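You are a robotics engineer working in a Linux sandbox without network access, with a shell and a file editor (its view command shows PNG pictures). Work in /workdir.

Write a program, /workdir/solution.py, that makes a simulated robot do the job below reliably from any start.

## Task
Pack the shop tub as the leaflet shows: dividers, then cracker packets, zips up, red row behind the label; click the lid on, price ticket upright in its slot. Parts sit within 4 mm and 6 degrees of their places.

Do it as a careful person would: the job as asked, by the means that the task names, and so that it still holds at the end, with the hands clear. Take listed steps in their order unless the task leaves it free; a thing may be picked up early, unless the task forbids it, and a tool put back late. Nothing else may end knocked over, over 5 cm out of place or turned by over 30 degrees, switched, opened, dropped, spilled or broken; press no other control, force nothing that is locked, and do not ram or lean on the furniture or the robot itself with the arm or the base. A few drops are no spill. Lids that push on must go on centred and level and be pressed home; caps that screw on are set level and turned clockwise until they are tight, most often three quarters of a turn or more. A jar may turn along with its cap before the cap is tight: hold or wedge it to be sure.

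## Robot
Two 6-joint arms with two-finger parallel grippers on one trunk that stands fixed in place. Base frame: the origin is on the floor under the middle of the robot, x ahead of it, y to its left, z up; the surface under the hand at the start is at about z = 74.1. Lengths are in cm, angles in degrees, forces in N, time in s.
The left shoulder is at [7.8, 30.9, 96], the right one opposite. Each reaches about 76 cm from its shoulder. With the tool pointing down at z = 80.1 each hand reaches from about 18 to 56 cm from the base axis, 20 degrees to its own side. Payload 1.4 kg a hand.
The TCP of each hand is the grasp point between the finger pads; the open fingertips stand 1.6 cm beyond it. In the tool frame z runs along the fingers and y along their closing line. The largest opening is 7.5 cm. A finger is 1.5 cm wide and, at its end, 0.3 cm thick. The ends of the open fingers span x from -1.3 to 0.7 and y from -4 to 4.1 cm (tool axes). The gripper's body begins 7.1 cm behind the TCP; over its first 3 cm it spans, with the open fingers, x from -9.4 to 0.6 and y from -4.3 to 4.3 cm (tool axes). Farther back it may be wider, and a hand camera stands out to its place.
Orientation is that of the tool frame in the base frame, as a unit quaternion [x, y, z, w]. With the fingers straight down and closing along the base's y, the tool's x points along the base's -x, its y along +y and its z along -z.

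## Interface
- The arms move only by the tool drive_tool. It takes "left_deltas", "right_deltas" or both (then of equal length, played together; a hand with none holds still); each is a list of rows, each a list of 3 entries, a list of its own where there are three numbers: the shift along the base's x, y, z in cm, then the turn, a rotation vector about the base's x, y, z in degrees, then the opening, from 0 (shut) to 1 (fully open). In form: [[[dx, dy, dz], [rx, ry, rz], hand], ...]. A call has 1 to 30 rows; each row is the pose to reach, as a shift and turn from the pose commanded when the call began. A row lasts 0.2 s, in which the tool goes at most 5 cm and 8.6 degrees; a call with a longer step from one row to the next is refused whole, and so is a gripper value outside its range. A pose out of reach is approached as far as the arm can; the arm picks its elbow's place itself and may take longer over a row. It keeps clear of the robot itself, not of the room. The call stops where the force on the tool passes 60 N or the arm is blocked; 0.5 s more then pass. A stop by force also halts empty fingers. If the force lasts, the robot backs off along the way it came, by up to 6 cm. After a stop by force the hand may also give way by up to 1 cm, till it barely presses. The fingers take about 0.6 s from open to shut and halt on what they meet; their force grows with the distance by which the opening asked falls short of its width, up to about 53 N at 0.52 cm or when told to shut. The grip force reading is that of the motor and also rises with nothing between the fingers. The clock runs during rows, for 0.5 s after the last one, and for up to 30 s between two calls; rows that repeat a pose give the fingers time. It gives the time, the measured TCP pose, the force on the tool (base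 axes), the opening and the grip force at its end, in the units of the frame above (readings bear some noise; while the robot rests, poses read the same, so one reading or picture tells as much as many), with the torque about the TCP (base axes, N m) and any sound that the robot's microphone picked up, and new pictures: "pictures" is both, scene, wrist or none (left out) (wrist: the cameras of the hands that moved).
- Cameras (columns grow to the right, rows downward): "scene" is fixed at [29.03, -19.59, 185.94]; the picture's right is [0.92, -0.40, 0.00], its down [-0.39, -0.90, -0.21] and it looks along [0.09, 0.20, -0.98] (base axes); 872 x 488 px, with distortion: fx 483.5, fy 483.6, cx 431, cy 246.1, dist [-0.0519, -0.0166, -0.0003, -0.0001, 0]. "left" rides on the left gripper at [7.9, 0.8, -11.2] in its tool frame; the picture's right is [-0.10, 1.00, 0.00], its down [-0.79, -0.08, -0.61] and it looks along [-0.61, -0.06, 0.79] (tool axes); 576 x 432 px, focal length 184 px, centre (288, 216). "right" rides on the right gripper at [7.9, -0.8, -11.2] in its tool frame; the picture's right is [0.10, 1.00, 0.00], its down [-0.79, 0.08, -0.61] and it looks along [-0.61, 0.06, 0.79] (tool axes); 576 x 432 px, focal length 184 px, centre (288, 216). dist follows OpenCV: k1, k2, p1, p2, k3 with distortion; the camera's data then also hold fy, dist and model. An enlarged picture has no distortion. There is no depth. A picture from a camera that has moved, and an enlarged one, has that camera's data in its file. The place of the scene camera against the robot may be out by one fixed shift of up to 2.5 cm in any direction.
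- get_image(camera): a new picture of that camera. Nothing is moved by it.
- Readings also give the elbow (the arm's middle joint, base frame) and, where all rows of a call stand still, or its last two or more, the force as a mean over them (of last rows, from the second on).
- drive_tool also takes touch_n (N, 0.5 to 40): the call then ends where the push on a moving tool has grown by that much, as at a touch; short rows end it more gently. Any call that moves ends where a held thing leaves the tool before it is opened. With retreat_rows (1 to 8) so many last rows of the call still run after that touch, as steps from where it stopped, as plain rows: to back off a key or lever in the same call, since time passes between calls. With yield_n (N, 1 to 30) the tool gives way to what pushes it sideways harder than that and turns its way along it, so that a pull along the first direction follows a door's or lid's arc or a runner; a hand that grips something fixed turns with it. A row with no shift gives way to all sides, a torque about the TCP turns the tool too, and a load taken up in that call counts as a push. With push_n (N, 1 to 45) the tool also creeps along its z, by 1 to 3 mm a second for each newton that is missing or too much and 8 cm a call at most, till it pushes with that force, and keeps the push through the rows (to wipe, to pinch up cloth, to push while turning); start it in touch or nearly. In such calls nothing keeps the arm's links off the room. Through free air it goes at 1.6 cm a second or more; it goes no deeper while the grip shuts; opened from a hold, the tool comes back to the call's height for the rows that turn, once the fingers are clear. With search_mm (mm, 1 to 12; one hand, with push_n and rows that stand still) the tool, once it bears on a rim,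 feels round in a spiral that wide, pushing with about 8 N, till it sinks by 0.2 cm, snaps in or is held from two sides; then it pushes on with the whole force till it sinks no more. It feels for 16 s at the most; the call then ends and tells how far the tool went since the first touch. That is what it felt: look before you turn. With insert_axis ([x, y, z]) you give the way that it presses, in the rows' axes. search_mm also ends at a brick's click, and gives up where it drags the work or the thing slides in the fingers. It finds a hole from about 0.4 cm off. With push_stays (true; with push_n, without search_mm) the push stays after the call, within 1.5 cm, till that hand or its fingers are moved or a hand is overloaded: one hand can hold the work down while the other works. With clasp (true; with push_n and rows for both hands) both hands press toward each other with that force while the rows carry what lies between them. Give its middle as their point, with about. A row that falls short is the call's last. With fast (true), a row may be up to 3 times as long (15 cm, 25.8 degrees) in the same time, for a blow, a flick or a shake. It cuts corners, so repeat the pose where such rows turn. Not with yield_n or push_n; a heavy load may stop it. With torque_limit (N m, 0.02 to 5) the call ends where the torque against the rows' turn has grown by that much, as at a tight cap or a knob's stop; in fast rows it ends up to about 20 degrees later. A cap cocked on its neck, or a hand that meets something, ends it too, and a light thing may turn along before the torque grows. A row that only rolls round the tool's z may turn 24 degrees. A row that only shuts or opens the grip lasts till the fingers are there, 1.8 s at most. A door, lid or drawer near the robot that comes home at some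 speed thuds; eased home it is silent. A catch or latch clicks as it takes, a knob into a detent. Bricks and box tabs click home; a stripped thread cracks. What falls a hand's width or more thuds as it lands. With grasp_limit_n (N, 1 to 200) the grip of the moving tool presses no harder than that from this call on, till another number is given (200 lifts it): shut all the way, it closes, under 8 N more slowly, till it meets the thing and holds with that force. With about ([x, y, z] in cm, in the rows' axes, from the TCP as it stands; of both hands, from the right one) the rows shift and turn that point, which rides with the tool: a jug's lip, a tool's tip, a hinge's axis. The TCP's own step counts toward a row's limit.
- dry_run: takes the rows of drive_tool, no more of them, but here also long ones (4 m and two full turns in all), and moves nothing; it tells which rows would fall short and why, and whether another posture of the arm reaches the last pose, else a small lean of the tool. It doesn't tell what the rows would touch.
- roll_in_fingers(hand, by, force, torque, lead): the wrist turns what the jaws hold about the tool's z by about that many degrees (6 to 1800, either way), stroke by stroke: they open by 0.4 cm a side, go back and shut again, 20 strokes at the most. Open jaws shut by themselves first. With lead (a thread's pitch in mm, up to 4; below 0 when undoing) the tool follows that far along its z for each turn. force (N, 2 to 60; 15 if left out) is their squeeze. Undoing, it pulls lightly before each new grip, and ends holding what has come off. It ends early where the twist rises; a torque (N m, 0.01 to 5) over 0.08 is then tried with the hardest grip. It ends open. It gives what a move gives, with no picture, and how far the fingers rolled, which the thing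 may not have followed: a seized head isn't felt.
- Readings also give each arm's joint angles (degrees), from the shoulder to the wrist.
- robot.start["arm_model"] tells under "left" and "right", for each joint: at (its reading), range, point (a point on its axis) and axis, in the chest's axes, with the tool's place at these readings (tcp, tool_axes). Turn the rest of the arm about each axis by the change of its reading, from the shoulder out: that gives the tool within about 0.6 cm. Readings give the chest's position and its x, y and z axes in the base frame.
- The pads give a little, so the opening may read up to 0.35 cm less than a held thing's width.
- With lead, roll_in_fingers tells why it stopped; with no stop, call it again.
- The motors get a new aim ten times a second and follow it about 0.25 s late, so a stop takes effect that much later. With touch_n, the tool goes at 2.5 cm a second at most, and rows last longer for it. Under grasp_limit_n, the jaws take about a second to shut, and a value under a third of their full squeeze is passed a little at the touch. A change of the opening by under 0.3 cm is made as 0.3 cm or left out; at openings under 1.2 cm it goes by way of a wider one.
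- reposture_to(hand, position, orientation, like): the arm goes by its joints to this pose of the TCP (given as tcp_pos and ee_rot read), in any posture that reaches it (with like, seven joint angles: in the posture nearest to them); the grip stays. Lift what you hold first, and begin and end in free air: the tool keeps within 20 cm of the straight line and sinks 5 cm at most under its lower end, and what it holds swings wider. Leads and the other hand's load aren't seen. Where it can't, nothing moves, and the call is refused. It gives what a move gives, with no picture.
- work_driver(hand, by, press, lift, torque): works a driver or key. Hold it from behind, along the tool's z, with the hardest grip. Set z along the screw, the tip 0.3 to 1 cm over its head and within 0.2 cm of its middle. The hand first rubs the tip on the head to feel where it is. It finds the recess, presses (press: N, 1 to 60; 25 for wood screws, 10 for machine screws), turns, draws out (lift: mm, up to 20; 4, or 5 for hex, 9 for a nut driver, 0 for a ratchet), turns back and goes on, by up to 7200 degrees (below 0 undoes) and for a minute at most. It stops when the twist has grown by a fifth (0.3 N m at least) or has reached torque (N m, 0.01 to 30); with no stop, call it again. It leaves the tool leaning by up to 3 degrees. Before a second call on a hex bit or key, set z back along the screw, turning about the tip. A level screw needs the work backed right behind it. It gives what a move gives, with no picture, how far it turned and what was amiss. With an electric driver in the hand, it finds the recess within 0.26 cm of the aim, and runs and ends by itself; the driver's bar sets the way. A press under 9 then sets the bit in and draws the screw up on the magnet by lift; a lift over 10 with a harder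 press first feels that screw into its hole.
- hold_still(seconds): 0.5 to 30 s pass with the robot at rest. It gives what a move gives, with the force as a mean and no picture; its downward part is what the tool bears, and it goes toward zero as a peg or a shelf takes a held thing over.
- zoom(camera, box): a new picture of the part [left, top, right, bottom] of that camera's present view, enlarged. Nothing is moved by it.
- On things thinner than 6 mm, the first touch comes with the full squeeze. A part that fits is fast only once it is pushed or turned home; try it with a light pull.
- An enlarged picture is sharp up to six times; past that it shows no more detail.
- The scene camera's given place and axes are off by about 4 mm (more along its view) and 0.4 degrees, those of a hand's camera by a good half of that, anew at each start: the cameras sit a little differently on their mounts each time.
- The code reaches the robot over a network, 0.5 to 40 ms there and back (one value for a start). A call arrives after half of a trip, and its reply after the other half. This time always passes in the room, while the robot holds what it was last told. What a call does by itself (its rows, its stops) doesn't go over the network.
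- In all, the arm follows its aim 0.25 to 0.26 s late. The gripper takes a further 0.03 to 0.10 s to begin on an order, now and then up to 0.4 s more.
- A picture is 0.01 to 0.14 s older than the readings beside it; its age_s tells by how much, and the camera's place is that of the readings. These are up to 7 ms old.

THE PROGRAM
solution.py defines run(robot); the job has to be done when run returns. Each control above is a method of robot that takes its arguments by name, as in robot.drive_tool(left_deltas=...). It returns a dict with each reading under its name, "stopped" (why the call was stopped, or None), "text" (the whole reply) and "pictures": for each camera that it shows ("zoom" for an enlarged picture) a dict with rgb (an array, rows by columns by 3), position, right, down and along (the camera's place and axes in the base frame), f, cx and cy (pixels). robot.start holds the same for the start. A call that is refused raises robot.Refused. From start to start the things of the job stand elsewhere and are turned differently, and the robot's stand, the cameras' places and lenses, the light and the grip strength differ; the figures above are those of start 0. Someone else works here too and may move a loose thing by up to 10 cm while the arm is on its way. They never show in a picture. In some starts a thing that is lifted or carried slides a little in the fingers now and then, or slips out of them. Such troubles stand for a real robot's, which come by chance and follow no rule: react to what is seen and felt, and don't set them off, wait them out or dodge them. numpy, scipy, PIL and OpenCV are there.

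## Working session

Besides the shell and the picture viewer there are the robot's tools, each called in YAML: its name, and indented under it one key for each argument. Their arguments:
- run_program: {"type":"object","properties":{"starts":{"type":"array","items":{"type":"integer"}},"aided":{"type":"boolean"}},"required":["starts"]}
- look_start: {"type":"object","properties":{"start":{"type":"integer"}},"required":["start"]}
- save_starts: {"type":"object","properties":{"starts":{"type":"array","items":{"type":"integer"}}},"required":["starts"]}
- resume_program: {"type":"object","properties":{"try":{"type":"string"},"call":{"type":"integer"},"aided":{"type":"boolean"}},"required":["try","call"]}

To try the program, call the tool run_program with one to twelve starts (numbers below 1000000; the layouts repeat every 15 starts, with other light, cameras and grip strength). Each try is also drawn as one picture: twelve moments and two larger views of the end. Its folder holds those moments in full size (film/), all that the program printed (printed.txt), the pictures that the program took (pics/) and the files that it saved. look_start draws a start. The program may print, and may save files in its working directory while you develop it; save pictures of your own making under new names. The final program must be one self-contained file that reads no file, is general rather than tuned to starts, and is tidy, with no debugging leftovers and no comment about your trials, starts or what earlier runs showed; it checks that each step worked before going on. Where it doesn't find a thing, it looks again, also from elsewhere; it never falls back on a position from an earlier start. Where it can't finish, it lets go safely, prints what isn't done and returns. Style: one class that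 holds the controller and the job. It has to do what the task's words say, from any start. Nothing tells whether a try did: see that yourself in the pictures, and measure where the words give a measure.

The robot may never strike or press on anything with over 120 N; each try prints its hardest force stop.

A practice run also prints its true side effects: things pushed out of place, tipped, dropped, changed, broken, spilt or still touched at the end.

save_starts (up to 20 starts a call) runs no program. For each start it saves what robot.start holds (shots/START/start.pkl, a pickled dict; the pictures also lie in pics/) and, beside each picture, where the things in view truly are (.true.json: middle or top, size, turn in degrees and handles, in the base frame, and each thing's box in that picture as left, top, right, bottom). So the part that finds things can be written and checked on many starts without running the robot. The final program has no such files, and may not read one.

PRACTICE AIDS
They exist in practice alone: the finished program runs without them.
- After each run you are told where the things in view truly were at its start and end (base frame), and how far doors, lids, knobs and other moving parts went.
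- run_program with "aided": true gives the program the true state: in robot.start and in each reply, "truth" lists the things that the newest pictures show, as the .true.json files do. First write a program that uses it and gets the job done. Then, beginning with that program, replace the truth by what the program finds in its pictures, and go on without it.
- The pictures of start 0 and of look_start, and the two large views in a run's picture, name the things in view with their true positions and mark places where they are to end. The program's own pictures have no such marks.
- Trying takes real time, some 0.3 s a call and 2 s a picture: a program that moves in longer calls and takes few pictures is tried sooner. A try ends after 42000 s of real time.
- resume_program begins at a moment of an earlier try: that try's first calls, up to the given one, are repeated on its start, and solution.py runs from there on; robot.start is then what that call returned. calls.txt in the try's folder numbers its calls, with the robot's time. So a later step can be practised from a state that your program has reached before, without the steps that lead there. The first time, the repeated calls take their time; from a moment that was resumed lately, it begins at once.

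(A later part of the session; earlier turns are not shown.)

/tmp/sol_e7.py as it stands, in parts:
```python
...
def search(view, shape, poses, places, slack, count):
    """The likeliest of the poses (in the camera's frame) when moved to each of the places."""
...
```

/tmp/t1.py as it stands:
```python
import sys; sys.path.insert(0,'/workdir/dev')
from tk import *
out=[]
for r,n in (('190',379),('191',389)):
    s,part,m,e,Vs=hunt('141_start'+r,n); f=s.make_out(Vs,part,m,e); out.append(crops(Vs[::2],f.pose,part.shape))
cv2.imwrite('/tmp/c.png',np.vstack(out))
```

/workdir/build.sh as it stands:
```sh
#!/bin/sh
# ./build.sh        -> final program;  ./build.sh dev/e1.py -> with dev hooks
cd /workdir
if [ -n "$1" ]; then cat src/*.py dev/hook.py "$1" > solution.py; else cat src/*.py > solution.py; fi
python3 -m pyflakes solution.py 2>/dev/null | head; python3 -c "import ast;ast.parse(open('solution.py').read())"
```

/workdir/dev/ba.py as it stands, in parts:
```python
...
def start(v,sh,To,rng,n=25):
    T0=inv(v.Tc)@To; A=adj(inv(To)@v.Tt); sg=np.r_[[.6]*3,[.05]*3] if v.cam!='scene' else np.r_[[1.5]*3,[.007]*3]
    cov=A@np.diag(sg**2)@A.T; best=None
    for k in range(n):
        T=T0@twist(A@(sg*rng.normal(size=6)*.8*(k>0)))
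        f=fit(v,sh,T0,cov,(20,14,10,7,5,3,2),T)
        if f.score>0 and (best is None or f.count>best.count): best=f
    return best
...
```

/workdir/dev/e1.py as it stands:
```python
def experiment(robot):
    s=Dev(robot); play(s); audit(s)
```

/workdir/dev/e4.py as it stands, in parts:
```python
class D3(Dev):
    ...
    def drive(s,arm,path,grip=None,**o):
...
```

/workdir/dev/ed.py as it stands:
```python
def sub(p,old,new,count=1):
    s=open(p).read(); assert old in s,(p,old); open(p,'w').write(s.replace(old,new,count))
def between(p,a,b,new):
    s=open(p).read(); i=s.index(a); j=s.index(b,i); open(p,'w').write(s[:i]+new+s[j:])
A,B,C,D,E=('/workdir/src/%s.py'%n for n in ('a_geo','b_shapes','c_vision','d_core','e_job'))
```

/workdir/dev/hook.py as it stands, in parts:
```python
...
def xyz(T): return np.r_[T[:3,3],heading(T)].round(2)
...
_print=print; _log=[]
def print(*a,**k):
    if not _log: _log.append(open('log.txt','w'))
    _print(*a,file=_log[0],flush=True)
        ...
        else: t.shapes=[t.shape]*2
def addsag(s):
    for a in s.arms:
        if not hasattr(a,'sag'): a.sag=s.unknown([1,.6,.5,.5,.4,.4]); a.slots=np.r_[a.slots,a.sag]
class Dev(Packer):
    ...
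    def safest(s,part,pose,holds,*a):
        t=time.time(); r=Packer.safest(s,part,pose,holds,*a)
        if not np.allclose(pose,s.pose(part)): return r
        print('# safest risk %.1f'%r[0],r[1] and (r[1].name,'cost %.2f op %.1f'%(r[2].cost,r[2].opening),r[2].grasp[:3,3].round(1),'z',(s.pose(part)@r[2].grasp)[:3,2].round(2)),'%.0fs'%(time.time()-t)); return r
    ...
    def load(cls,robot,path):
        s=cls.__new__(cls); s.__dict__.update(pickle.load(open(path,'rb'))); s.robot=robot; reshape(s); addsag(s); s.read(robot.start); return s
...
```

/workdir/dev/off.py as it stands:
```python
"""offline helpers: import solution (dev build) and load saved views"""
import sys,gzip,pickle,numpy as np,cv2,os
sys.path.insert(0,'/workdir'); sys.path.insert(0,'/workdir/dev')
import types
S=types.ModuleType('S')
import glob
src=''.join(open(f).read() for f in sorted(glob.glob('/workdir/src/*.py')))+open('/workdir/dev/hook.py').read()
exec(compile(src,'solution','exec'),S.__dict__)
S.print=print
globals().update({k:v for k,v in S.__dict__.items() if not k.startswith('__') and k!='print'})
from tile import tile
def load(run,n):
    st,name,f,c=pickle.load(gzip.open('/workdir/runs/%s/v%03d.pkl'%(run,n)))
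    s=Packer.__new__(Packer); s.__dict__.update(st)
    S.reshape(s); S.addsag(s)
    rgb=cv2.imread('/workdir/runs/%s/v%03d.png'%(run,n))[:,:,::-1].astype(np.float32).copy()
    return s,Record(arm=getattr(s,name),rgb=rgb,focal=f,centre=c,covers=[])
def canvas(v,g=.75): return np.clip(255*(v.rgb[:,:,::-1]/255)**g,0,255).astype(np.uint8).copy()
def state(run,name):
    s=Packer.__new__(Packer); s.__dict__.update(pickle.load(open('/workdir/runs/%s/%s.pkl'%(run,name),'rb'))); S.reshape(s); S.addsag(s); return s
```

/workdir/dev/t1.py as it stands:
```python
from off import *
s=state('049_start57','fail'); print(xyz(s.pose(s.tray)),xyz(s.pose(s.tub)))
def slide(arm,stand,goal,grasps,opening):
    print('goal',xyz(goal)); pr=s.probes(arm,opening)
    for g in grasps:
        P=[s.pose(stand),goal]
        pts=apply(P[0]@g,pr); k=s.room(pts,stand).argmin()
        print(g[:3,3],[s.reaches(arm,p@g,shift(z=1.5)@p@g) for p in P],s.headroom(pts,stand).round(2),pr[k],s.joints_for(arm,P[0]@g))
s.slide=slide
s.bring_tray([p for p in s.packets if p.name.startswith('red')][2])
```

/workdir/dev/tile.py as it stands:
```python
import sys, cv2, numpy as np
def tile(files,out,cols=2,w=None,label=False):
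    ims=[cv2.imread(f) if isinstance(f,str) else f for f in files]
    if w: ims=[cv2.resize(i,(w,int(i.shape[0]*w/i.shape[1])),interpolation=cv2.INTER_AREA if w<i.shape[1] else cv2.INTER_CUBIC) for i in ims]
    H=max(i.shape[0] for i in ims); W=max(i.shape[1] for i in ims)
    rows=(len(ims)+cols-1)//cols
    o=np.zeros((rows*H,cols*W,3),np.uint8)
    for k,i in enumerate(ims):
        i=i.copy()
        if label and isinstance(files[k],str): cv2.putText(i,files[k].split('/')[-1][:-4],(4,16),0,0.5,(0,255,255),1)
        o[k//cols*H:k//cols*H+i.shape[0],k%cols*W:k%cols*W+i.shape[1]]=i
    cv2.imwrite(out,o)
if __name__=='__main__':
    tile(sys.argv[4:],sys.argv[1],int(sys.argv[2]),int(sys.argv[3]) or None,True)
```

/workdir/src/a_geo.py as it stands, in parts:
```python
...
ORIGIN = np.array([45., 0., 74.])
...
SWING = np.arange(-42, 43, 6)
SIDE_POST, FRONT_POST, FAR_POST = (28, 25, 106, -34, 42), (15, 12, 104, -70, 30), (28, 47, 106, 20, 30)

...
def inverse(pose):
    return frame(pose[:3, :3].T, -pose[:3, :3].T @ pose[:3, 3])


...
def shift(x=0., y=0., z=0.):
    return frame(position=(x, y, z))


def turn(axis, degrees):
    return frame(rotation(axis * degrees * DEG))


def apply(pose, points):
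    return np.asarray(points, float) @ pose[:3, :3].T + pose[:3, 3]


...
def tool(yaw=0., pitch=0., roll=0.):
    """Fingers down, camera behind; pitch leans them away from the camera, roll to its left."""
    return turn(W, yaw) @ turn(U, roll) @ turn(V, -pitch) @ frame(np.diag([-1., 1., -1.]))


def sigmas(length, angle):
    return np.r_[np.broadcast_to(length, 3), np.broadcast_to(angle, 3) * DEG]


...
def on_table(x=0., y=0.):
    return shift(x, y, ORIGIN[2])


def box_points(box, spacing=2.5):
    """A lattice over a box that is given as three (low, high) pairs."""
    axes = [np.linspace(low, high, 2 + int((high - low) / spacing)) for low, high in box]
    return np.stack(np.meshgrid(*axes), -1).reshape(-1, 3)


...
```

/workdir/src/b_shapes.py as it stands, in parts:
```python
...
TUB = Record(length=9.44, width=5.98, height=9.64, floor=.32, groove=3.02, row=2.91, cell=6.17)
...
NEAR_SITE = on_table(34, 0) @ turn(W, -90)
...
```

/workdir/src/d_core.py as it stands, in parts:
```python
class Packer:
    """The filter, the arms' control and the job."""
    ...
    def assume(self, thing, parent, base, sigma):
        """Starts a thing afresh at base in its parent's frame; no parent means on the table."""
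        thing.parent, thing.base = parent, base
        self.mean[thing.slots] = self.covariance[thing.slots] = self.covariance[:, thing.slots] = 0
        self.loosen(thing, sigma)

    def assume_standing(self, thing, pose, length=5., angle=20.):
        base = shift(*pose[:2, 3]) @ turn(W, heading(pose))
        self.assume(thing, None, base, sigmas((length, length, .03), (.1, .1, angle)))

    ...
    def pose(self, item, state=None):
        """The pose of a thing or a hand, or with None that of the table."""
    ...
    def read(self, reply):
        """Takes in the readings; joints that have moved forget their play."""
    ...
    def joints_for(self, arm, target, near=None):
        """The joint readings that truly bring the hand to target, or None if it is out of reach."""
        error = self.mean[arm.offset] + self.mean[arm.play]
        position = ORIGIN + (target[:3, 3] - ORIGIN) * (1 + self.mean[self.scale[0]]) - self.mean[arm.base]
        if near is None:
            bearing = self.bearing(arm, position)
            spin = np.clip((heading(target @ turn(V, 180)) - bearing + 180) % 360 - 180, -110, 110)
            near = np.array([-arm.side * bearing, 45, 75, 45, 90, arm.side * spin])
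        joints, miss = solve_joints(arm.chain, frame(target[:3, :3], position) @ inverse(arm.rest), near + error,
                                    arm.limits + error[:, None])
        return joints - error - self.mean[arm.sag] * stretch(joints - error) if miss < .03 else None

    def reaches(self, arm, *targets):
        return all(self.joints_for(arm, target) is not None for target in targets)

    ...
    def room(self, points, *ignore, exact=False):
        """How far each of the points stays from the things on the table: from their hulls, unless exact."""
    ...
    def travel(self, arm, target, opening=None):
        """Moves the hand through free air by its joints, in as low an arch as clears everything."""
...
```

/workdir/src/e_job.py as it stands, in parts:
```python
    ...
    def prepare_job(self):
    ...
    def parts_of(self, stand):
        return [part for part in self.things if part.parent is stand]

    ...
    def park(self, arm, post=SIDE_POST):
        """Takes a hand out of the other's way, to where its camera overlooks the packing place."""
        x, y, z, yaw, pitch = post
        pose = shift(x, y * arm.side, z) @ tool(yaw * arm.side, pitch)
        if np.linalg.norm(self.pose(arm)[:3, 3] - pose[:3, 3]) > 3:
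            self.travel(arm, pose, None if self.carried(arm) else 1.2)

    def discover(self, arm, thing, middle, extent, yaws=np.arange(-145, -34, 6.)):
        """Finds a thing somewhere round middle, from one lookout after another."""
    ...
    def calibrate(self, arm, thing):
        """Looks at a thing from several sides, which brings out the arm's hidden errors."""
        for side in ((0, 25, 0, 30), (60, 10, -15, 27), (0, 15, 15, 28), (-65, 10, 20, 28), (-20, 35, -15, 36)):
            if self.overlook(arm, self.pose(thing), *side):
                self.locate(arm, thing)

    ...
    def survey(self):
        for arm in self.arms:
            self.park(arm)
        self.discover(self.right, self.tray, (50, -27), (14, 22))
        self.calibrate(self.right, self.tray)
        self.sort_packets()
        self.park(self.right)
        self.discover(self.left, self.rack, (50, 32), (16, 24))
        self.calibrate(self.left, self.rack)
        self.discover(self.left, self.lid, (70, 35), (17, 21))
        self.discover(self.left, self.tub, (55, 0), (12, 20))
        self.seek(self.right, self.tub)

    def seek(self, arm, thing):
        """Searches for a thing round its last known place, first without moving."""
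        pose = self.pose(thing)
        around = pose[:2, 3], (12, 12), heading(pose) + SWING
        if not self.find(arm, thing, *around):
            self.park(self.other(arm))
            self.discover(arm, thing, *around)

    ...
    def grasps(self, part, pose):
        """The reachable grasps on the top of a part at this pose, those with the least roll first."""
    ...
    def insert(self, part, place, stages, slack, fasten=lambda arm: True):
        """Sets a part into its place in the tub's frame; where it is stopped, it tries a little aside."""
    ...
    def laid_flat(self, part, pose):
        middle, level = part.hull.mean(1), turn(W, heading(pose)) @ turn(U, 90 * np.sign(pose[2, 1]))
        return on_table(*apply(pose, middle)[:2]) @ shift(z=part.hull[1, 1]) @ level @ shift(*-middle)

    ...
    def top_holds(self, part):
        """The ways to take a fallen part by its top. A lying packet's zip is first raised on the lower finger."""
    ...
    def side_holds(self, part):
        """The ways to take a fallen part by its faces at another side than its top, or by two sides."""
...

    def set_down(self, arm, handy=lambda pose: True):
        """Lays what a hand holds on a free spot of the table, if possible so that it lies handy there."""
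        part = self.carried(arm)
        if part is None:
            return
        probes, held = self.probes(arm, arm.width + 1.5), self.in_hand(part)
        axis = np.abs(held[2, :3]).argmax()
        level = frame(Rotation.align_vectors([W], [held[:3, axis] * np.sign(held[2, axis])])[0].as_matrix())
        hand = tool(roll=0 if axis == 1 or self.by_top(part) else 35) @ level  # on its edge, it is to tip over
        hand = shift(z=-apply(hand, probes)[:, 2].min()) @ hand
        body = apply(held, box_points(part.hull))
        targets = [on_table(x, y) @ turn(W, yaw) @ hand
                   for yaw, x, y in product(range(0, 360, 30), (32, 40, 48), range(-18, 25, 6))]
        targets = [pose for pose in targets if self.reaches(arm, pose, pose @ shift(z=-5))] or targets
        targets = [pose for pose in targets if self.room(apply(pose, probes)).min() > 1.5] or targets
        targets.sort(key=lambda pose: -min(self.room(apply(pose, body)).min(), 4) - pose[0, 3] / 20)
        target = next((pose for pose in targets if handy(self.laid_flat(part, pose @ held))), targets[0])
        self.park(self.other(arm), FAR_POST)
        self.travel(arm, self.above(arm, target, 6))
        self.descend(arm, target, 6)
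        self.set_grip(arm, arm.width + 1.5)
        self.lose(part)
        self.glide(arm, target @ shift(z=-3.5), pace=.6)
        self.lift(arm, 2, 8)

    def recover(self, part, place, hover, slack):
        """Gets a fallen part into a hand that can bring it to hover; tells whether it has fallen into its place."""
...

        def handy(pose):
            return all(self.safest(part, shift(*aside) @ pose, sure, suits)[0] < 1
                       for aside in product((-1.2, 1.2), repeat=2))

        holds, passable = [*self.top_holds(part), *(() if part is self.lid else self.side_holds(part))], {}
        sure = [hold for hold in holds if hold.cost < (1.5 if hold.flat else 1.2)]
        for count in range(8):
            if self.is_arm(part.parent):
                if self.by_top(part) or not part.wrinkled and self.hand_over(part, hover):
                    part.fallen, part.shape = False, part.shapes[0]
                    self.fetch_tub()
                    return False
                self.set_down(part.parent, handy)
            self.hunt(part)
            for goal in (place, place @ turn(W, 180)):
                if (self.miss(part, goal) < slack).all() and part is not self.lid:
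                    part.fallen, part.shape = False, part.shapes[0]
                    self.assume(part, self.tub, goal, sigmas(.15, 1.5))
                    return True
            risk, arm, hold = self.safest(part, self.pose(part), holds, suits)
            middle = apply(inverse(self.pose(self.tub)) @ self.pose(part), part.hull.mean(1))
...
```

View /workdir/runs/156_start215/film.png

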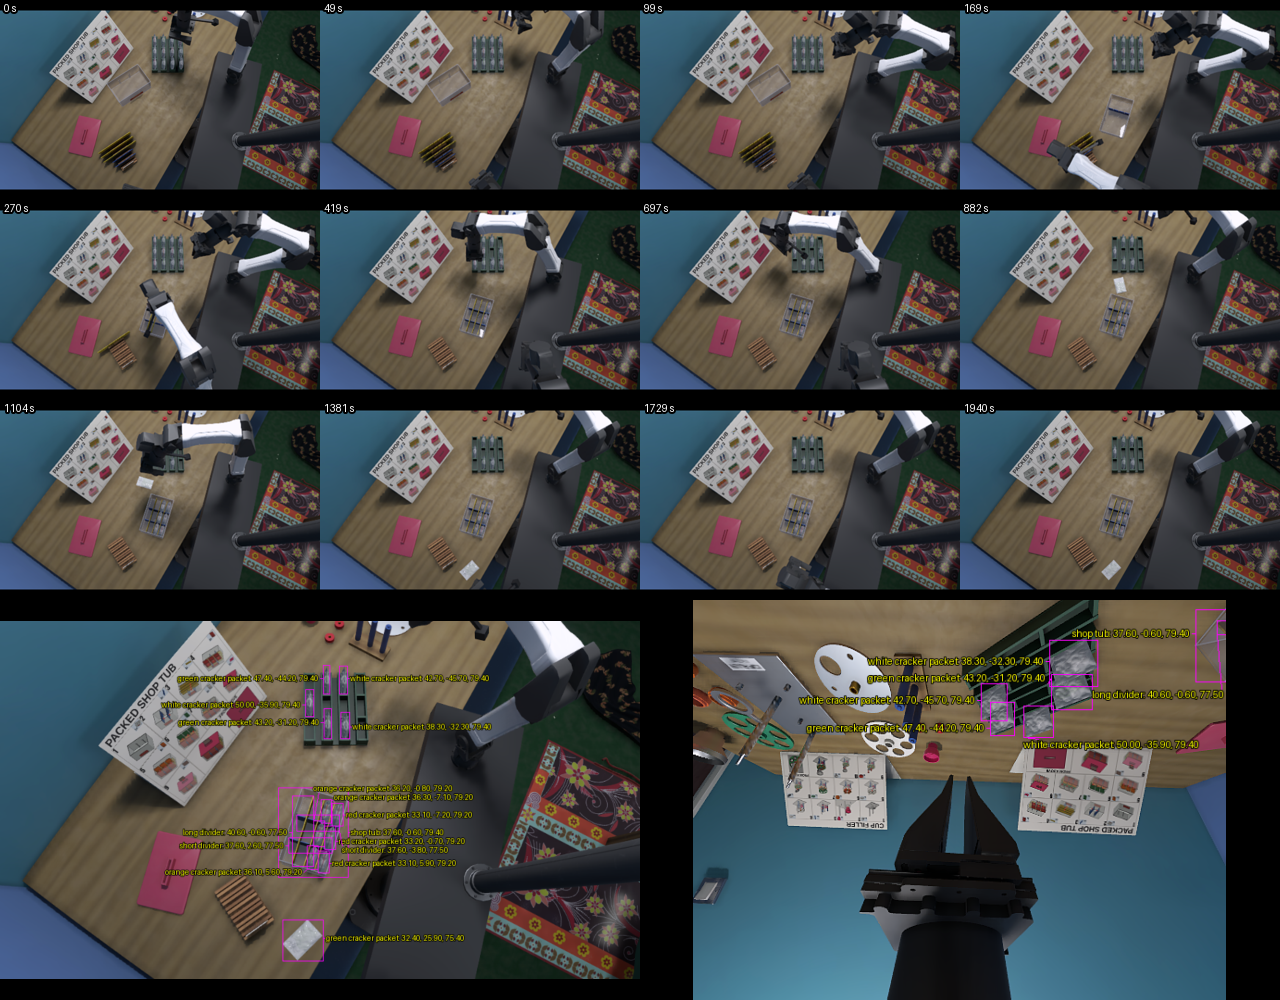

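```bash
cd /workdir && cat > dev/t.py <<'E'
import pickle,numpy as np,cv2,json,glob
tiles=[]
for k in (5,9,8,2,6,0):
    best=None
    for n in (k,k+30,k+45):
        try: st=pickle.load(open('shots/%d/start.pkl'%n,'rb'))
        except Exception: continue
        p=st['pictures']['scene']
        X,Y=np.meshgrid(np.arange(110,-10,-.4),np.arange(100,-30,-.4),indexing='ij')
        P=np.stack([X,Y,np.full_like(X,74)],-1)-np.array(p['position'])
        z=P@np.array(p['along']); u=P@np.array(p['right'])/z; v=P@np.array(p['down'])/z
        d=p.get('dist',[0]*5); r2=u*u+v*v; f=1+d[0]*r2+d[1]*r2*r2
        im=cv2.remap(np.asarray(p['rgb'],np.uint8)[:,:,::-1].copy(),(u*f*p['f']+p['cx']).astype(np.float32),(v*f*p['f']+p['cy']).astype(np.float32),cv2.INTER_LINEAR)
        sc=(im[:,:150].sum(2)>0).mean()
        if best is None or sc>best[0]: best=sc,im,n,st['left_tcp_pos']
    _,im,n,tcp=best; print(n,tcp)
    for y in range(0,100,20): c=int((100-y)/.4); cv2.line(im,(c,0),(c,299),(0,255,0),1); cv2.putText(im,str(y),(c+2,290),0,.4,(0,255,255))
    r=int((110-30)/.4); cv2.line(im,(0,r),(324,r),(0,255,0),1); cv2.putText(im,'#%d'%n,(2,14),0,.5,(0,255,255))
    tiles.append(im)
cv2.imwrite('/tmp/c.png',np.vstack([np.hstack(tiles[:3]),np.hstack(tiles[3:])]))
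E
python3 dev/t.py; grep -h "leant" runs/*/log.txt runs/*/printed.txt | wc -l; grep -i "block\|lean" runs/15[56]_*/calls.txt | head -5
```

```text
5 [31.09, 36.69, 98.51]
39 [30.73, 37.3, 97.72]
38 [29.74, 39.89, 97.94]
32 [30.21, 39.14, 98.75]
6 [27.1, 4.02, 99.1]
30 [28.4, 42.81, 100.8]
7
```

View /tmp/c.png

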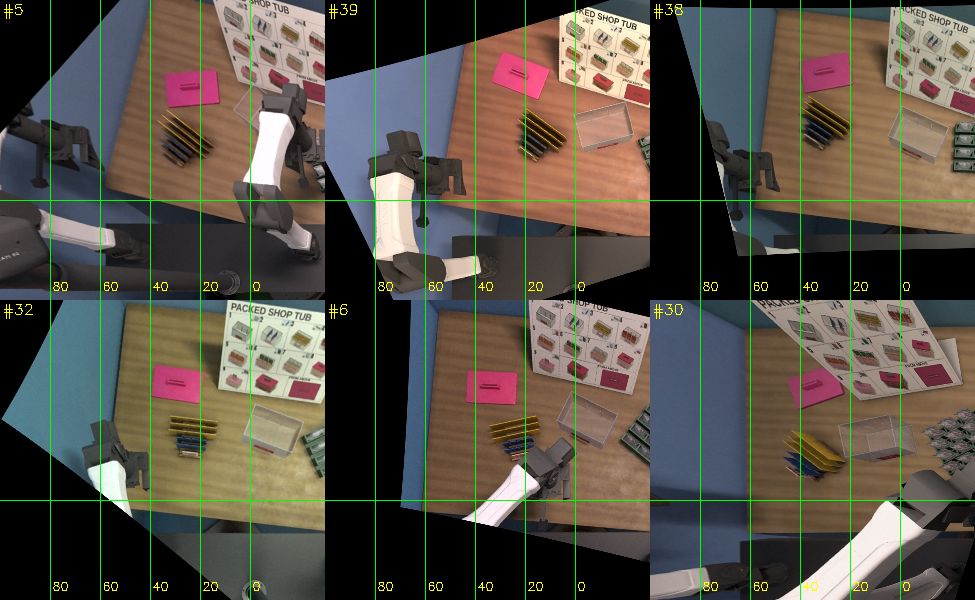

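```bash
cd /workdir && grep -H "leant" runs/*/log.txt | grep -v 156_ | cut -c1-150; cat > dev/e9.py <<'E'
def experiment(robot):
    s=Dev(robot)
    s.park(s.left,FAR_POST); _print(s.left.joints)
    s.travel(s.right,shift(42,-8,100)@tool(88,80))
    cv2.imwrite('side.png',np.asarray(robot.get_image(camera='right')['pictures']['right']['rgb'],np.uint8)[:,:,::-1])
    goal=np.array([-39.1,3.1,92.4,73.9,68.9,-32.4]); j=s.left.joints
    for f in (.5,.7,.8,.9,1.):
        r=s.drive(s.left,list(np.linspace(s.left.joints,j+f*(goal-j),6)[1:]))
        if r: _print(f,r,s.left.joints); break
    cv2.imwrite('side2.png',np.asarray(robot.get_image(camera='right')['pictures']['right']['rgb'],np.uint8)[:,:,::-1])
E
./build.sh dev/e9.py
```

```text
runs/068_start144/log.txt:#TEXT the right forearm leant on something, up to 24 N | stops so far: 1
runs/068_start144/log.txt:#TEXT the right forearm leant on something, up to 17 N | stops so far: 1
runs/068_start144/log.txt:#TEXT the right forearm leant on something, up to 11 N | stops so far: 1
runs/068_start144/log.txt:#TEXT the right wrist leant on something, up to 7 N | stops so far: 1
```

run_program:
  starts: [215]
  aided: true

```text
start 215: the program ran to its end; ended at 16 s after 10 calls; force stops 0; side effects: none; picture: runs/157_start215/film.png
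truly, at the start (base frame, cm): shop tub middle [56.7, -12.3, 79.4], turned -128.0 degrees; red cracker packet middle [40.5, -39.0, 79.4], turned -72.0 degrees; red cracker packet middle [47.8, -29.2, 79.4], turned -72.0 degrees; red cracker packet middle [37.9, -47.2, 79.4], turned -72.0 degrees; orange cracker packet middle [33.6, -33.8, 79.4], turned -72.0 degrees; orange cracker packet middle [52.2, -42.7, 79.4], turned -72.0 degrees; orange cracker packet middle [45.3, -37.5, 79.4], turned -72.0 degrees; green cracker packet middle [43.1, -30.7, 79.4], turned -72.0 degrees; green cracker packet middle [35.8, -40.5, 79.4], turned -72.0 degrees; green cracker packet middle [47.4, -44.2, 79.4], turned -72.0 degrees; white cracker packet middle [50.0, -35.9, 79.4], turned -72.0 degrees; white cracker packet middle [38.4, -32.2, 79.4], turned -72.0 degrees; white cracker packet middle [42.7, -45.7, 79.4], turned -72.0 degrees; short divider middle [46.0, 25.1, 77.7], turned -128.0 degrees; short divider middle [48.1, 23.5, 77.7], turned -128.0 degrees; long divider middle [50.1, 21.9, 77.7], turned -128.0 degrees
truly, at the end (base frame, cm): shop tub middle [56.7, -12.3, 79.4], turned -128.0 degrees; red cracker packet middle [47.8, -29.2, 79.4], turned -72.0 degrees; orange cracker packet middle [33.6, -33.8, 79.4], turned -72.0 degrees; green cracker packet middle [43.1, -30.7, 79.4], turned -72.0 degrees; green cracker packet middle [35.8, -40.5, 79.4], turned -72.0 degrees; green cracker packet middle [47.4, -44.2, 79.4], turned -72.0 degrees; white cracker packet middle [50.0, -35.9, 79.4], turned -72.0 degrees; white cracker packet middle [38.4, -32.2, 79.4], turned -72.0 degrees; white cracker packet middle [42.7, -45.7, 79.4], turned -72.0 degrees; short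 divider middle [46.0, 25.1, 77.7], turned -128.0 degrees; short divider middle [48.1, 23.5, 77.7], turned -128.0 degrees; long divider middle [50.1, 21.9, 77.7], turned -128.0 degrees; long divider middle [52.1, 20.3, 77.7], turned -128.0 degrees; long divider middle [54.2, 18.7, 77.7], turned -128.0 degrees; price ticket middle [44.0, 26.6, 77.5], turned -128.0 degrees; shop tub lid middle [71.4, 20.2, 75.9], turned -85.0 degrees
[-41.  -13.3 100.2  64.9  79.8 -18.2]
real 14 s
```

```bash
cd /workdir && ./build.sh; python3 -c "
import cv2,numpy as np,glob
d=sorted(glob.glob('runs/157_*'))[-1]
cv2.imwrite('/tmp/c.png',np.hstack([cv2.imread(d+'/side.png'),cv2.imread(d+'/side2.png')]))"; tail -n 8 runs/157_start215/log.txt | cut -c1-200
```

```text
t7.7 r [ 41.98  -7.94 100.06] err [-0.02  0.06  0.06  0.13 -0.06  0.05] w 7.49 g 0.1 F [ 1.4 -1.2 -0.6]   
t9.3 l [ 29.55  46.36 104.04] err [ 0.04  0.06  0.09  0.12 -0.4   0.04] w 1.22 g 0.0 F [-0.3 -0.5 -0.2]   
t10.8 l [ 30.09  45.9  103.09] err [-0.01 -0.02 -0.    0.23  0.12  0.04] w 1.22 g 0.0 F [-0.4 -0.6 -0.3]   
t12.4 l [ 30.33  45.8  102.7 ] err [-0.06 -0.01 -0.   -0.29  0.02 -0.  ] w 1.22 g 0.0 F [-0.6 -1.1 -0.7]   
t13.9 l [ 30.74  45.61 102.33] err [ 0.04  0.02  0.01  0.21 -0.07 -0.19] w 1.22 g 0.1 F [-0.8 -0.3 -0.2]   
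#TEXT the left forearm leant on something, up to 8 N
t15.5 l [ 30.83  45.34 102.02] err [-0.17 -0.08  0.09  0.14  0.42  0.11] w 1.22 g 0.0 F [-0.9 -1.6 -0.1]   
real 14 s
```

View /tmp/c.png

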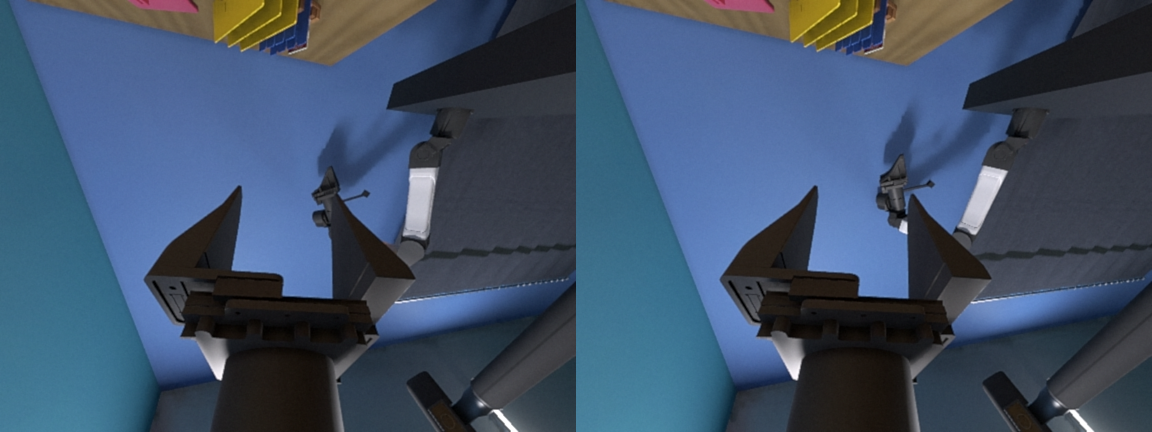

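```bash
cd /workdir && sed -n 1,40p src/d_core.py; cat > dev/t.py <<'E'
import sys; sys.path.insert(0,'dev')
from off import *
import json,glob
s=state('156_start223','s01'); a=s.left
W17=lambda p: apply(p,-17*W)[1]
seen=[]
def travel(arm,pose,o=None): seen.append(W17(pose))
s.travel=travel; s.locate=lambda *a:None; s.find=lambda *a:False
for nm,mid in (('rack',(50,32)),('lid',(70,35))):
    seen.clear()
    try: s.discover(a,s.rack,mid,(1,1))
    except Setback: print(nm,np.round(seen))
for k in range(15):
    T={}
    for f in glob.glob('shots/%d/**/*.true.json'%k,recursive=True)+glob.glob('shots/%d/**/*.true.json'%(k+30),recursive=True):
        j=json.load(open(f)); j=j if isinstance(j,list) else j.get('things',j)
        for t in j: T[t['name']]=t
    r=T.get('divider stand') or T['long divider']; l=T['shop tub lid']; tb=T['shop tub']
    s.assume_standing(s.rack,on_table(*r['centre'][:2])@turn(W,r['yaw'])); seen.clear(); s.calibrate(a,s.rack); c=np.round(seen)
    g=[max([W17(s.pose(p)@g) for _,(_,g,_) in zip(range(1),s.grasps(p,s.pose(p)))],default=0) for p in [s.ticket,*s.shorts,*s.longs]]
    seen.clear()
    try: s.discover(a,s.lid,l['centre'][:2],(1,1))
    except Setback: pass
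    print(k,'tub y %.0f'%tb['centre'][1],'rack',np.round(r['centre'][:2]),'lid',np.round(l['centre'][:2]),'cal',c,'grasp %.0f'%max(g),'lidlook',np.round(seen))
E
python3 dev/t.py
```

```text
class Packer:
    """The filter, the arms' control and the job."""

    PLAY = np.array([.15, .15, .15, .25, .25, .25])

    def __init__(self, robot):
        self.robot = robot
        self.mean, self.covariance = np.zeros(0), np.zeros((0, 0))
        self.scale = self.unknown([.025])
        self.left, self.right = self.arms = [self.new_arm(name) for name in ('left', 'right')]
        self.read(robot.start)
        self.things, self.heard = [], ''
        self.prepare_job()

    # ------------------------------------------------------------ filter

    def unknown(self, sigma):
        slots = np.arange(len(sigma)) + len(self.mean)
        self.mean = np.r_[self.mean, np.zeros(len(sigma))]
        self.covariance = np.pad(self.covariance, (0, len(sigma)))
        self.covariance[slots, slots] = np.square(sigma)
        return slots

    def new_arm(self, name):
        start = self.robot.start
        data, camera = start['arm_model'][name], start['pictures'][name]
        chest = frame(np.array(start['chest axes']).T, start['chest position'])
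        axes = np.array(data['axis'])[JOINTS] @ chest[:3, :3].T
        chain = Record(axes=axes / np.linalg.norm(axes, axis=1)[:, None], zero=np.array(data['at'])[JOINTS],
                       points=apply(chest, np.array(data['point'])[JOINTS]),
                       tool=self.squared(chest @ frame(np.array(data['tool_axes']).T, data['tcp'])))
        hand = frame(from_quaternion(start[name + '_ee_rot']), start[name + '_tcp_pos'])
        eye = self.squared(frame(np.array([camera['right'], camera['down'], camera['along']]).T, camera['position']))
        limits = np.array(data['range'])[JOINTS] + (3, -3)
        limits[2, 0] = 30
        arm = Record(name=name, side=1 if name == 'left' else -1, chain=chain, limits=limits, joints=chain.zero,
                     mount=inverse(hand) @ eye, focal=camera['f'], size=np.array(camera['rgb'].shape[1::-1]),
                     offset=self.unknown([1, 1, 1, 3.5, 3.5, 3.5]), play=self.unknown(self.PLAY),
rack [31. 32. 30. 30.]
lid [33. 33. 34. 33.]Traceback (most recent call last):
  File "/workdir/dev/t.py", line 18, in <module>
    r=T.get('divider stand') or T['long divider']; l=T['shop tub lid']; tb=T['shop tub']
                                                     ~^^^^^^^^^^^^^^^^
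KeyError: 'shop tub lid'
```

```bash
cd /workdir && sed -i "s/l=T\['shop tub lid'\]/l=T.get('shop tub lid',r)/" dev/t.py && python3 dev/t.py
```

```text
rack [31. 32. 30. 30.]
lid [33. 33. 34. 33.]
0 tub y 4 rack [46. 31.] lid [46. 31.] cal [30. 33. 22. 29. 46.] grasp 32 lidlook [30. 31. 30. 30.]
1 tub y 1 rack [55. 28.] lid [55. 28.] cal [27. 30. 19. 26. 44.] grasp 34 lidlook [27. 28. 26. 28.]
2 tub y -7 rack [54. 22.] lid [54. 22.] cal [24. 25. 15. 22. 40.] grasp 28 lidlook [23. 24. 22. 24.]
3 tub y 5 rack [50. 30.] lid [50. 30.] cal [30. 32. 21. 28. 46.] grasp 30 lidlook [29. 30. 29. 29.]
4 tub y -2 rack [50. 26.] lid [50. 26.] cal [26. 28. 17. 24. 43.] grasp 31 lidlook [26. 26. 25. 26.]
5 tub y -12 rack [50. 22.] lid [50. 22.] cal [24. 25. 14. 22. 41.] grasp 23 lidlook [23. 23. 22. 24.]
6 tub y -6 rack [53. 21.] lid [53. 21.] cal [22. 24. 13. 21. 39.] grasp 28 lidlook [22. 23. 21. 23.]
7 tub y 5 rack [45. 39.] lid [45. 39.] cal [35. 39. 28. 34. 50.] grasp 44 lidlook [36. 37. 36. 35.]
8 tub y -8 rack [59. 28.] lid [59. 28.] cal [28. 31. 20. 27. 45.] grasp 29 lidlook [28. 29. 27. 28.]
9 tub y -10 rack [55. 15.] lid [55. 15.] cal [18. 19.  9. 16. 35.] grasp 23 lidlook [16. 17. 15. 19.]
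10 tub y -3 rack [50. 34.] lid [50. 34.] cal [31. 34. 23. 30. 47.] grasp 39 lidlook [32. 33. 31. 31.]
11 tub y 2 rack [41. 28.] lid [41. 28.] cal [28. 30. 19. 26. 44.] grasp 34 lidlook [27. 28. 27. 28.]
12 tub y 11 rack [43. 49.] lid [43. 49.] cal [43. 47. 38. 41. 54.] grasp 54 lidlook [44. 46. 44. 41.]
13 tub y 13 rack [44. 36.] lid [44. 36.] cal [33. 36. 25. 31. 48.] grasp 42 lidlook [34. 34. 33. 33.]
14 tub y -9 rack [48. 24.] lid [48. 24.] cal [25. 27. 16. 23. 42.] grasp 29 lidlook [25. 25. 24. 26.]
```

```bash
cd /workdir && python3 - <<'E'
import sys; sys.path.insert(0,'dev')
from ed import *
sub(A,"(28, 47, 106, 20, 30)","(28, 42, 106, 20, 30)")
sub(D,"self.things, self.heard = [], ''","self.things, self.heard, self.leeway = [], '', np.inf")
sub(D,'''        error = self.mean[arm.offset] + self.mean[arm.play]
        position = ORIGIN''','''        if apply(target, -17 * W)[1] > self.leeway:
            return None
        error = self.mean[arm.offset] + self.mean[arm.play]
        position = ORIGIN''')
sub(E,'''        self.seek(self.right, self.tub)
''','''        self.seek(self.right, self.tub)
        # A wall may stand just left of the things, so the wrists are not to swing out much beyond them.
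        self.leeway = max(self.pose(self.rack)[1, 3], self.pose(self.lid)[1, 3], 30) + 10
''')
sub('dev/hook.py',"def addsag(s):\n","def addsag(s):\n    if not hasattr(s,'leeway'): s.leeway=max(s.pose(s.rack)[1,3],s.pose(s.lid)[1,3],30)+10\n")
E
cat > dev/t.py <<'E'
import sys,time; sys.path.insert(0,'dev')
from off import *
for run,name in (('156_start215','hunted456'),('156_start219','hunted443')):
    s=state(run,name); part=next(p for p in s.things if p.fallen); s.meets_body=lambda *a:False
    place=shift(z=TUB.floor)@shift(-TUB.cell,1.5*TUB.row); hover=shift(.7)@NEAR_SITE@shift(z=1+TUB.height)@place
    holds=[*s.top_holds(part)]; sure=[h for h in holds if h.cost<1.2 and h.prise]
    p0=s.laid_flat(part,s.pose(part)); mid=apply(p0,part.hull.mean(1)); z=p0[:3,2]; zip0=np.degrees(np.arctan2(z[1],z[0])); print(run,'zip dir',zip0.round(),[xyz(s.pose(t)) for t in (s.tub,s.tray,s.rack)])
    t=time.time()
    for x in (56,52,48,44,40,32):
        row=[]
        for y in range(-18,25,6):
            ok=[]
            for zd in range(-180,180,30):
                pose=shift(x,y)@turn(W,zd-zip0)@shift(-mid[0],-mid[1])@p0
                if s.room(apply(pose,box_points(part.hull)),part).min()<1: continue
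                if all(s.safest(part,shift(*a)@pose,sure,lambda *a:True)[0]<1 for a in product((-1.2,1.2),repeat=2)): ok.append(zd)
            row.append('%d:%s'%(y,','.join(map(str,ok))))
        print(x,' '.join(row))
    print(time.time()-t)
E
python3 dev/t.py
```

```text
156_start215 zip dir -60.0 [array([ 37.26,  -1.4 ,  74.02, -90.38]), array([ 41.76, -37.78,  74.  , -72.93]), array([  50.06,   20.25,   73.98, -128.12])]
56 -18: -12:-90 -6:-90 0:-90,90 6:-90 12: 18: 24:
52 -18: -12: -6:-90 0:90 6: 12: 18: 24:
48 -18: -12: -6:-90 0:90 6: 12: 18: 24:
44 -18: -12: -6: 0: 6: 12:150 18: 24:
40 -18:-180 -12: -6: 0: 6: 12:-180 18: 24:
32 -18:-180,150 -12: -6: 0: 6: 12:-180 18:-180,-150,90,120 24:-180,-150,-120,120
52.110077142715454
156_start219 zip dir 180.0 [array([ 30.9 ,  -1.71,  74.01, -90.3 ]), array([ 49.26, -36.01,  73.98, -68.52]), array([  55.17,   14.23,   74.  , -125.82])]
56 -18:120 -12:90,120 -6:-90,90 0:-90 6: 12: 18: 24:150
52 -18:90 -12:90 -6:90 0:-90 6: 12: 18: 24:
48 -18: -12:60 -6:-60,60 0:-60 6:-60 12: 18: 24:
44 -18:-150 -12: -6: 0:-60,60 6:120 12:150 18: 24:-180,-150,120,150
40 -18: -12: -6: 0: 6: 12:120 18:-180,90,120 24:-180,-150,120
32 -18:-180,-120,-90 -12: -6: 0: 6: 12:-180 18:-180,60,90,120 24:-180,-150
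79.82249164581299
```

```bash
cd /workdir && python3 - <<'E'
import sys; sys.path.insert(0,'dev')
from ed import *
sub(E,"def set_down(self, arm, handy=lambda pose: True):\n        \"\"\"Lays what a hand holds on a free spot of the table, if possible so that it lies handy there.\"\"\"",
      "def set_down(self, arm, *wishes):\n        \"\"\"Lays what a hand holds on a free spot of the table, so that its pose meets the first wish that it can.\"\"\"")
sub(E,"product(range(0, 360, 30), (32, 40, 48), range(-18, 25, 6))]","product(range(0, 360, 30), (32, 40, 47, 50, 53), range(-18, 23, 4))]")
sub(E,"        target = next((pose for pose in targets if handy(self.laid_flat(part, pose @ held))), targets[0])\n",
      "        wished = (pose for wish in wishes for pose in targets if wish(self.laid_flat(part, pose @ held)))\n        target = next(wished, targets[0])\n")
sub(E,"""        def handy(pose):
            return all(self.safest(part, shift(*aside) @ pose, sure, suits)[0] < 1
                       for aside in product((-1.2, 1.2), repeat=2))
""","""        def handy(play, pose):
            return all(self.safest(part, shift(*aside) @ pose, sure, suits)[0] < 1
                       for aside in product({-play, play}, repeat=2))
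""")
sub(E,"self.set_down(part.parent, handy)","self.set_down(part.parent, *(partial(handy, play) for play in (1.2, .6, 0)))")
E
cat > dev/t.py <<'E'
import sys,time,glob,re; sys.path.insert(0,'dev')
from off import *
class Stop(Exception): pass
R={}
for f in sorted(glob.glob('runs/*/s12.pkl')): R[int(re.search(r'start(\d+)',f).group(1))%15]=f.split('/')[1]
for L in sorted(R)[int(sys.argv[1])::2]:
  for flip in (0,1):
    s=state(R[L],'s12'); s.meets_body=lambda *a:False; s.park=lambda *a:None; part=s.parts_of(s.tray)[0]; part.fallen=True; arm=s.right; arm.width=5.2
    fresh=Packer.__new__(Packer); fresh.mean,fresh.covariance=np.zeros(0),np.zeros((0,0)); fresh.left,fresh.right,fresh.things=s.left,s.right,[]; fresh.prepare_job()
    for k,v in fresh.packets[0].__dict__.items(): part.__dict__.setdefault(k,v)
    hold=sorted([h for h in s.side_holds(part) if h.opening>5],key=lambda h:h.cost)[flip]
    part.grasp=hold.held; s.assume(part,arm,inverse(hold.held),np.zeros(6))
    place=shift(z=TUB.floor)@shift(-TUB.cell,1.5*TUB.row); hover=shift(.7)@NEAR_SITE@shift(z=1+TUB.height)@place
    def sd(arm,*w):
        def wrap(f,i):
            def g(p):
                r=f(p)
                if r: z=p[:3,2]; print('   wish',i,apply(p,part.hull.mean(1))[:2].round(),np.degrees(np.arctan2(z[1],z[0])).round(),end=' ')
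                return r
            return g
        Packer.set_down(s,arm,*[wrap(f,i) for i,f in enumerate(w)])
    def tr(*a): raise Stop
    s.set_down=sd; s.travel=tr; t=time.time(); print('L',L,flip,end=' ')
    try: s.recover(part,place,hover,sigmas(.4,5))
    except Stop: print('%.0fs'%(time.time()-t),flush=True)
E
(timeout 560 python3 dev/t.py 0 > /tmp/a.txt 2>&1 & timeout 560 python3 dev/t.py 1 > /tmp/b.txt 2>&1; wait); cat /tmp/a.txt /tmp/b.txt
```

```text
L 0 0 3s
L 0 1    wish 0 [31. 18.] -180.0 3s
L 2 0    wish 0 [ 31. -18.] -180.0 4s
L 2 1    wish 0 [50. -3.] -60.0 3s
L 4 0    wish 0 [ 31. -18.] -180.0 3s
L 4 1    wish 0 [ 32. -19.] -90.0 3s
L 6 0    wish 0 [ 39. -18.] -180.0 3s
L 6 1    wish 0 [ 32. -19.] -90.0 4s
L 8 0    wish 0 [ 31. -18.] 150.0 5s
L 8 1    wish 0 [ 32. -19.] -90.0 3s
L 10 0    wish 0 [ 31. -18.] 150.0 4s
L 10 1    wish 0 [ 32. -19.] -90.0 4s
L 12 0 3s
L 12 1    wish 0 [ 32. -19.] -90.0 3s
L 14 0    wish 0 [ 46. -18.] -150.0 7s
L 14 1    wish 0 [53. -7.] -90.0 4s
L 1 0    wish 0 [ 31. -18.] -180.0 3s
L 1 1    wish 0 [ 32. -19.] -90.0 3s
L 3 0    wish 0 [ 31. -18.] -180.0 3s
L 3 1    wish 0 [ 32. -19.] -90.0 3s
L 5 0    wish 0 [ 31. -18.] 150.0 10s
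L 5 1 12s
L 7 0 3s
L 7 1 2s
L 9 0    wish 0 [ 39. -18.] -180.0 5s
L 9 1    wish 0 [ 32. -19.] -90.0 4s
L 11 0    wish 0 [ 31. -18.] -180.0 2s
L 11 1    wish 0 [ 32. -19.] -90.0 3s
L 13 0    wish 0 [ 31. -18.] -180.0 3s
L 13 1    wish 0 [ 32. -19.] -90.0 3s
```

```bash
cd /workdir && python3 - <<'E'
import sys; sys.path.insert(0,'dev')
from ed import *
sub(E,"""        def handy(play, pose):
            return all(self.safest(part, shift(*aside) @ pose, sure, suits)[0] < 1
                       for aside in product({-play, play}, repeat=2))
""","""        def handy(among, play):
            return lambda pose: all(self.safest(part, shift(*aside) @ pose, among, suits)[0] < 1
                                    for aside in product((-play, play), repeat=2))
""")
sub(E,"                self.set_down(part.parent, *(partial(handy, play) for play in (1.2, .6, 0)))",
"""                untried = [hold for hold in holds if hold.cost < 2.3]
                self.set_down(part.parent, handy(sure, 1.2), handy(sure, .5), handy(untried, 1.2))""")
E
sed -i "s/s.meets_body=lambda \*a:False/s.meets_body=lambda a,t:apply(t,-17*W)[0]<20/" dev/t.py
(timeout 560 python3 dev/t.py 0 > /tmp/a.txt 2>&1 & timeout 560 python3 dev/t.py 1 > /tmp/b.txt 2>&1; wait); paste /tmp/a.txt /tmp/b.txt
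```

```text
L 0 0    wish 2 [33. 18.] -0.0 3s	L 1 0    wish 0 [53. -5.] 90.0 3s
L 0 1    wish 2 [31. 18.] -180.0 3s	L 1 1    wish 0 [ 32. -19.] -90.0 3s
L 2 0    wish 2 [53. -9.] 90.0 10s	L 3 0    wish 2 [ 31. -18.] -180.0 5s
L 2 1    wish 0 [50. -3.] -60.0 3s	L 3 1    wish 0 [ 32. -19.] -90.0 3s
L 4 0    wish 2 [ 31. -18.] -180.0 7s	L 5 0    wish 2 [ 53. -15.] -90.0 17s
L 4 1    wish 0 [ 32. -19.] -90.0 3s	L 5 1    wish 2 [ 53. -17.] 90.0 9s
L 6 0    wish 0 [ 39. -18.] -180.0 3s	L 7 0 3s
L 6 1    wish 0 [ 32. -19.] -90.0 3s	L 7 1 2s
L 8 0    wish 2 [ 53. -15.] -90.0 9s	L 9 0    wish 0 [ 39. -18.] -180.0 5s
L 8 1    wish 0 [ 32. -19.] -90.0 3s	L 9 1    wish 0 [ 32. -19.] -90.0 4s
L 10 0    wish 2 [ 50. -11.] -90.0 11s	L 11 0    wish 2 [ 31. -18.] -180.0 5s
L 10 1    wish 0 [ 32. -19.] -90.0 4s	L 11 1    wish 0 [ 32. -19.] -90.0 3s
L 12 0    wish 2 [ 32. -17.] 90.0 4s	L 13 0    wish 2 [ 31. -18.] -180.0 4s
L 12 1    wish 0 [ 32. -19.] -90.0 3s	L 13 1    wish 0 [ 32. -19.] -90.0 3s
L 14 0    wish 0 [ 46. -18.] -150.0 8s	
L 14 1    wish 0 [53. -7.] -90.0 3s	
```

```bash
cd /workdir && python3 - <<'E'
s=open('dev/t.py').read()
s=s.replace("for L in sorted(R)[int(sys.argv[1])::2]:","for L in (7,0):").replace("    part.grasp=hold.held;","    print(R[L],hold.held[2,0].round(2),[xyz(s.pose(t)) for t in (s.tub,s.tray,s.rack)],s.leeway)\n    part.grasp=hold.held;")
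open('dev/t1.py','w').write(s)
E
python3 dev/t1.py
```

```text
068_start142 1.0 [array([ 36.6 ,   1.12,  74.07, -88.73]), array([  45.1 ,  -24.18,   73.98, -105.48]), array([ 44.9 ,  40.08,  73.96, -85.28])] 51.82970977960918
L 7 0 3s
068_start142 -1.0 [array([ 36.6 ,   1.12,  74.07, -88.73]), array([  45.1 ,  -24.18,   73.98, -105.48]), array([ 44.9 ,  40.08,  73.96, -85.28])] 51.82970977960918
L 7 1 2s
156_start225 1.0 [array([ 37.07,  -0.95,  74.03, -89.47]), array([ 50.76, -27.22,  73.99, -62.32]), array([  45.24,   32.35,   73.99, -127.1 ])] 44.07093844573195
L 0 0    wish 2 [33. 18.] -0.0 3s
156_start225 -1.0 [array([ 37.07,  -0.95,  74.03, -89.47]), array([ 50.76, -27.22,  73.99, -62.32]), array([  45.24,   32.35,   73.99, -127.1 ])] 44.07093844573195
L 0 1    wish 2 [31. 18.] -180.0 3s
```

```bash
cd /workdir && cat > dev/t2.py <<'E'
import sys,time; sys.path.insert(0,'dev')
from off import *
for run,name in (('068_start142','s12'),('156_start225','s12'))[int(sys.argv[1]):][:1]:
    s=state(run,name); part=s.parts_of(s.tray)[0]; s.meets_body=lambda a,t:apply(t,-17*W)[0]<20
    fresh=Packer.__new__(Packer); fresh.mean,fresh.covariance=np.zeros(0),np.zeros((0,0)); fresh.left,fresh.right,fresh.things=s.left,s.right,[]; fresh.prepare_job()
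    for k,v in fresh.packets[0].__dict__.items(): part.__dict__.setdefault(k,v)
    print(run,part.opening,part.bite,part.widths)
    holds=[*s.top_holds(part)]; sure=[h for h in holds if h.cost<1.2 and h.prise]
    H=sorted([h for h in s.side_holds(part) if h.opening>5],key=lambda h:h.cost)[:2]
    p0=s.laid_flat(part,on_table(40,0)@turn(U,90)); mid=apply(p0,part.hull.mean(1)); z=p0[:3,2]; zip0=np.degrees(np.arctan2(z[1],z[0]))
    for x in (53,50,47,40,32):
        row=[]
        for y in range(-18,25,4):
            ok=[]
            for zd in range(-180,180,30):
                pose=shift(x,y)@turn(W,zd-zip0)@shift(-mid[0],-mid[1])@p0
                if s.room(apply(pose,box_points(part.hull)),part).min()<1: continue
                if all(s.safest(part,shift(*a)@pose,sure,lambda *a:True)[0]<1 for a in product((-1.2,1.2),repeat=2)):
                    ok.append('%d'%zd+''.join('(%s%d)'%(a.name[0],i) for a in s.arms for i,h in enumerate(H) if s.reaches(a,pose@h.grasp,pose@h.grasp@shift(z=-5))))
            if ok: row.append('%d:%s'%(y,','.join(map(str,ok))))
        print(x,' '.join(row))
E
python3 dev/t2.py 0 > /tmp/a.txt & python3 dev/t2.py 1 > /tmp/b.txt; wait; cat /tmp/a.txt /tmp/b.txt | cut -c1-700
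```

```text
068_start142 2.4 1.0 (-1, 0.28)
53 2:90 6:90(l1) 10:90(l1),120 14:90(l0)(l1),120,150 18:-180,90(l0)(l1),120(l0),150 22:-180(l0),90(l0)(l1),120(l0),150(l0)
50 2:60(l1),90 6:60(l0)(l1),90(l1) 10:60(l0)(l1),90(l0)(l1),120(l0) 14:60(l0)(l1),90(l0)(l1),120(l0),150(l0) 18:-180(l0),90(l0)(l1),120(l0),150(l0) 22:-180(l0),90(l0)(l1),120(l0),150(l0)
47 2:90 6:90(l0) 10:90(l0)(l1),120(l0) 14:90(l0)(l1),120(l0),150(l0) 18:60(l0)(l1),90(l0)(l1),120(l0),150(l0) 22:-180(l0),150(l0)
40 18:-180(l0),120(l0)
32 -18:-120(r0) 18:60(l0)(l1),120(l0)(r0) 22:120(l0)
156_start225 2.4 1.0 (-1, 0.21)
53 2:90 6:90(l1),120 10:90(l1),120,150 14:90(l1),120,150 18:-180,90(l0)(l1),150 22:-180
50 -2:60 2:60,90(l1) 6:60(l0)(l1),90(l1),120 10:90(l0)(l1),120,150 14:90(l0)(l1),120(l0),150 18:-180(l0),150(l0)
47 2:90 6:90(l0)(l1) 10:90(l0)(l1),120(l0) 14:90(l0)(l1),120(l0),150(l0) 18:-180(l0),150(l0)
40 14:-180(l0),90(l0)(l1),150(l0) 18:-180(l0) 22:-180(l0),-150(l0),150(l0)
32 -18:-120(r0),-90(r0)(r1) 14:90(l0)(l1) 18:120(l0) 22:90(l0)(l1),120(l0)
```

```bash
cd /workdir && python3 - <<'E'
s=open('dev/t1.py').read()
s=s.replace("for L in (7,0):","for L in (7,):").replace("                r=f(p)\n","                r=f(p); z=p[:3,2]\n                if i==2: print(apply(p,part.hull.mean(1)).round(),np.degrees(np.arctan2(z[1],z[0])).round(),end=';')\n")
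open('dev/t1.py','w').write(s)
E
python3 dev/t1.py | cut -c1-900
```

```text
068_start142 1.0 [array([ 36.6 ,   1.12,  74.07, -88.73]), array([  45.1 ,  -24.18,   73.98, -105.48]), array([ 44.9 ,  40.08,  73.96, -85.28])] 51.82970977960918
L 7 0 [50. -1. 75.] 120.0;3s
068_start142 -1.0 [array([ 36.6 ,   1.12,  74.07, -88.73]), array([  45.1 ,  -24.18,   73.98, -105.48]), array([ 44.9 ,  40.08,  73.96, -85.28])] 51.82970977960918
L 7 1 [50. -3. 75.] -60.0;2s
```

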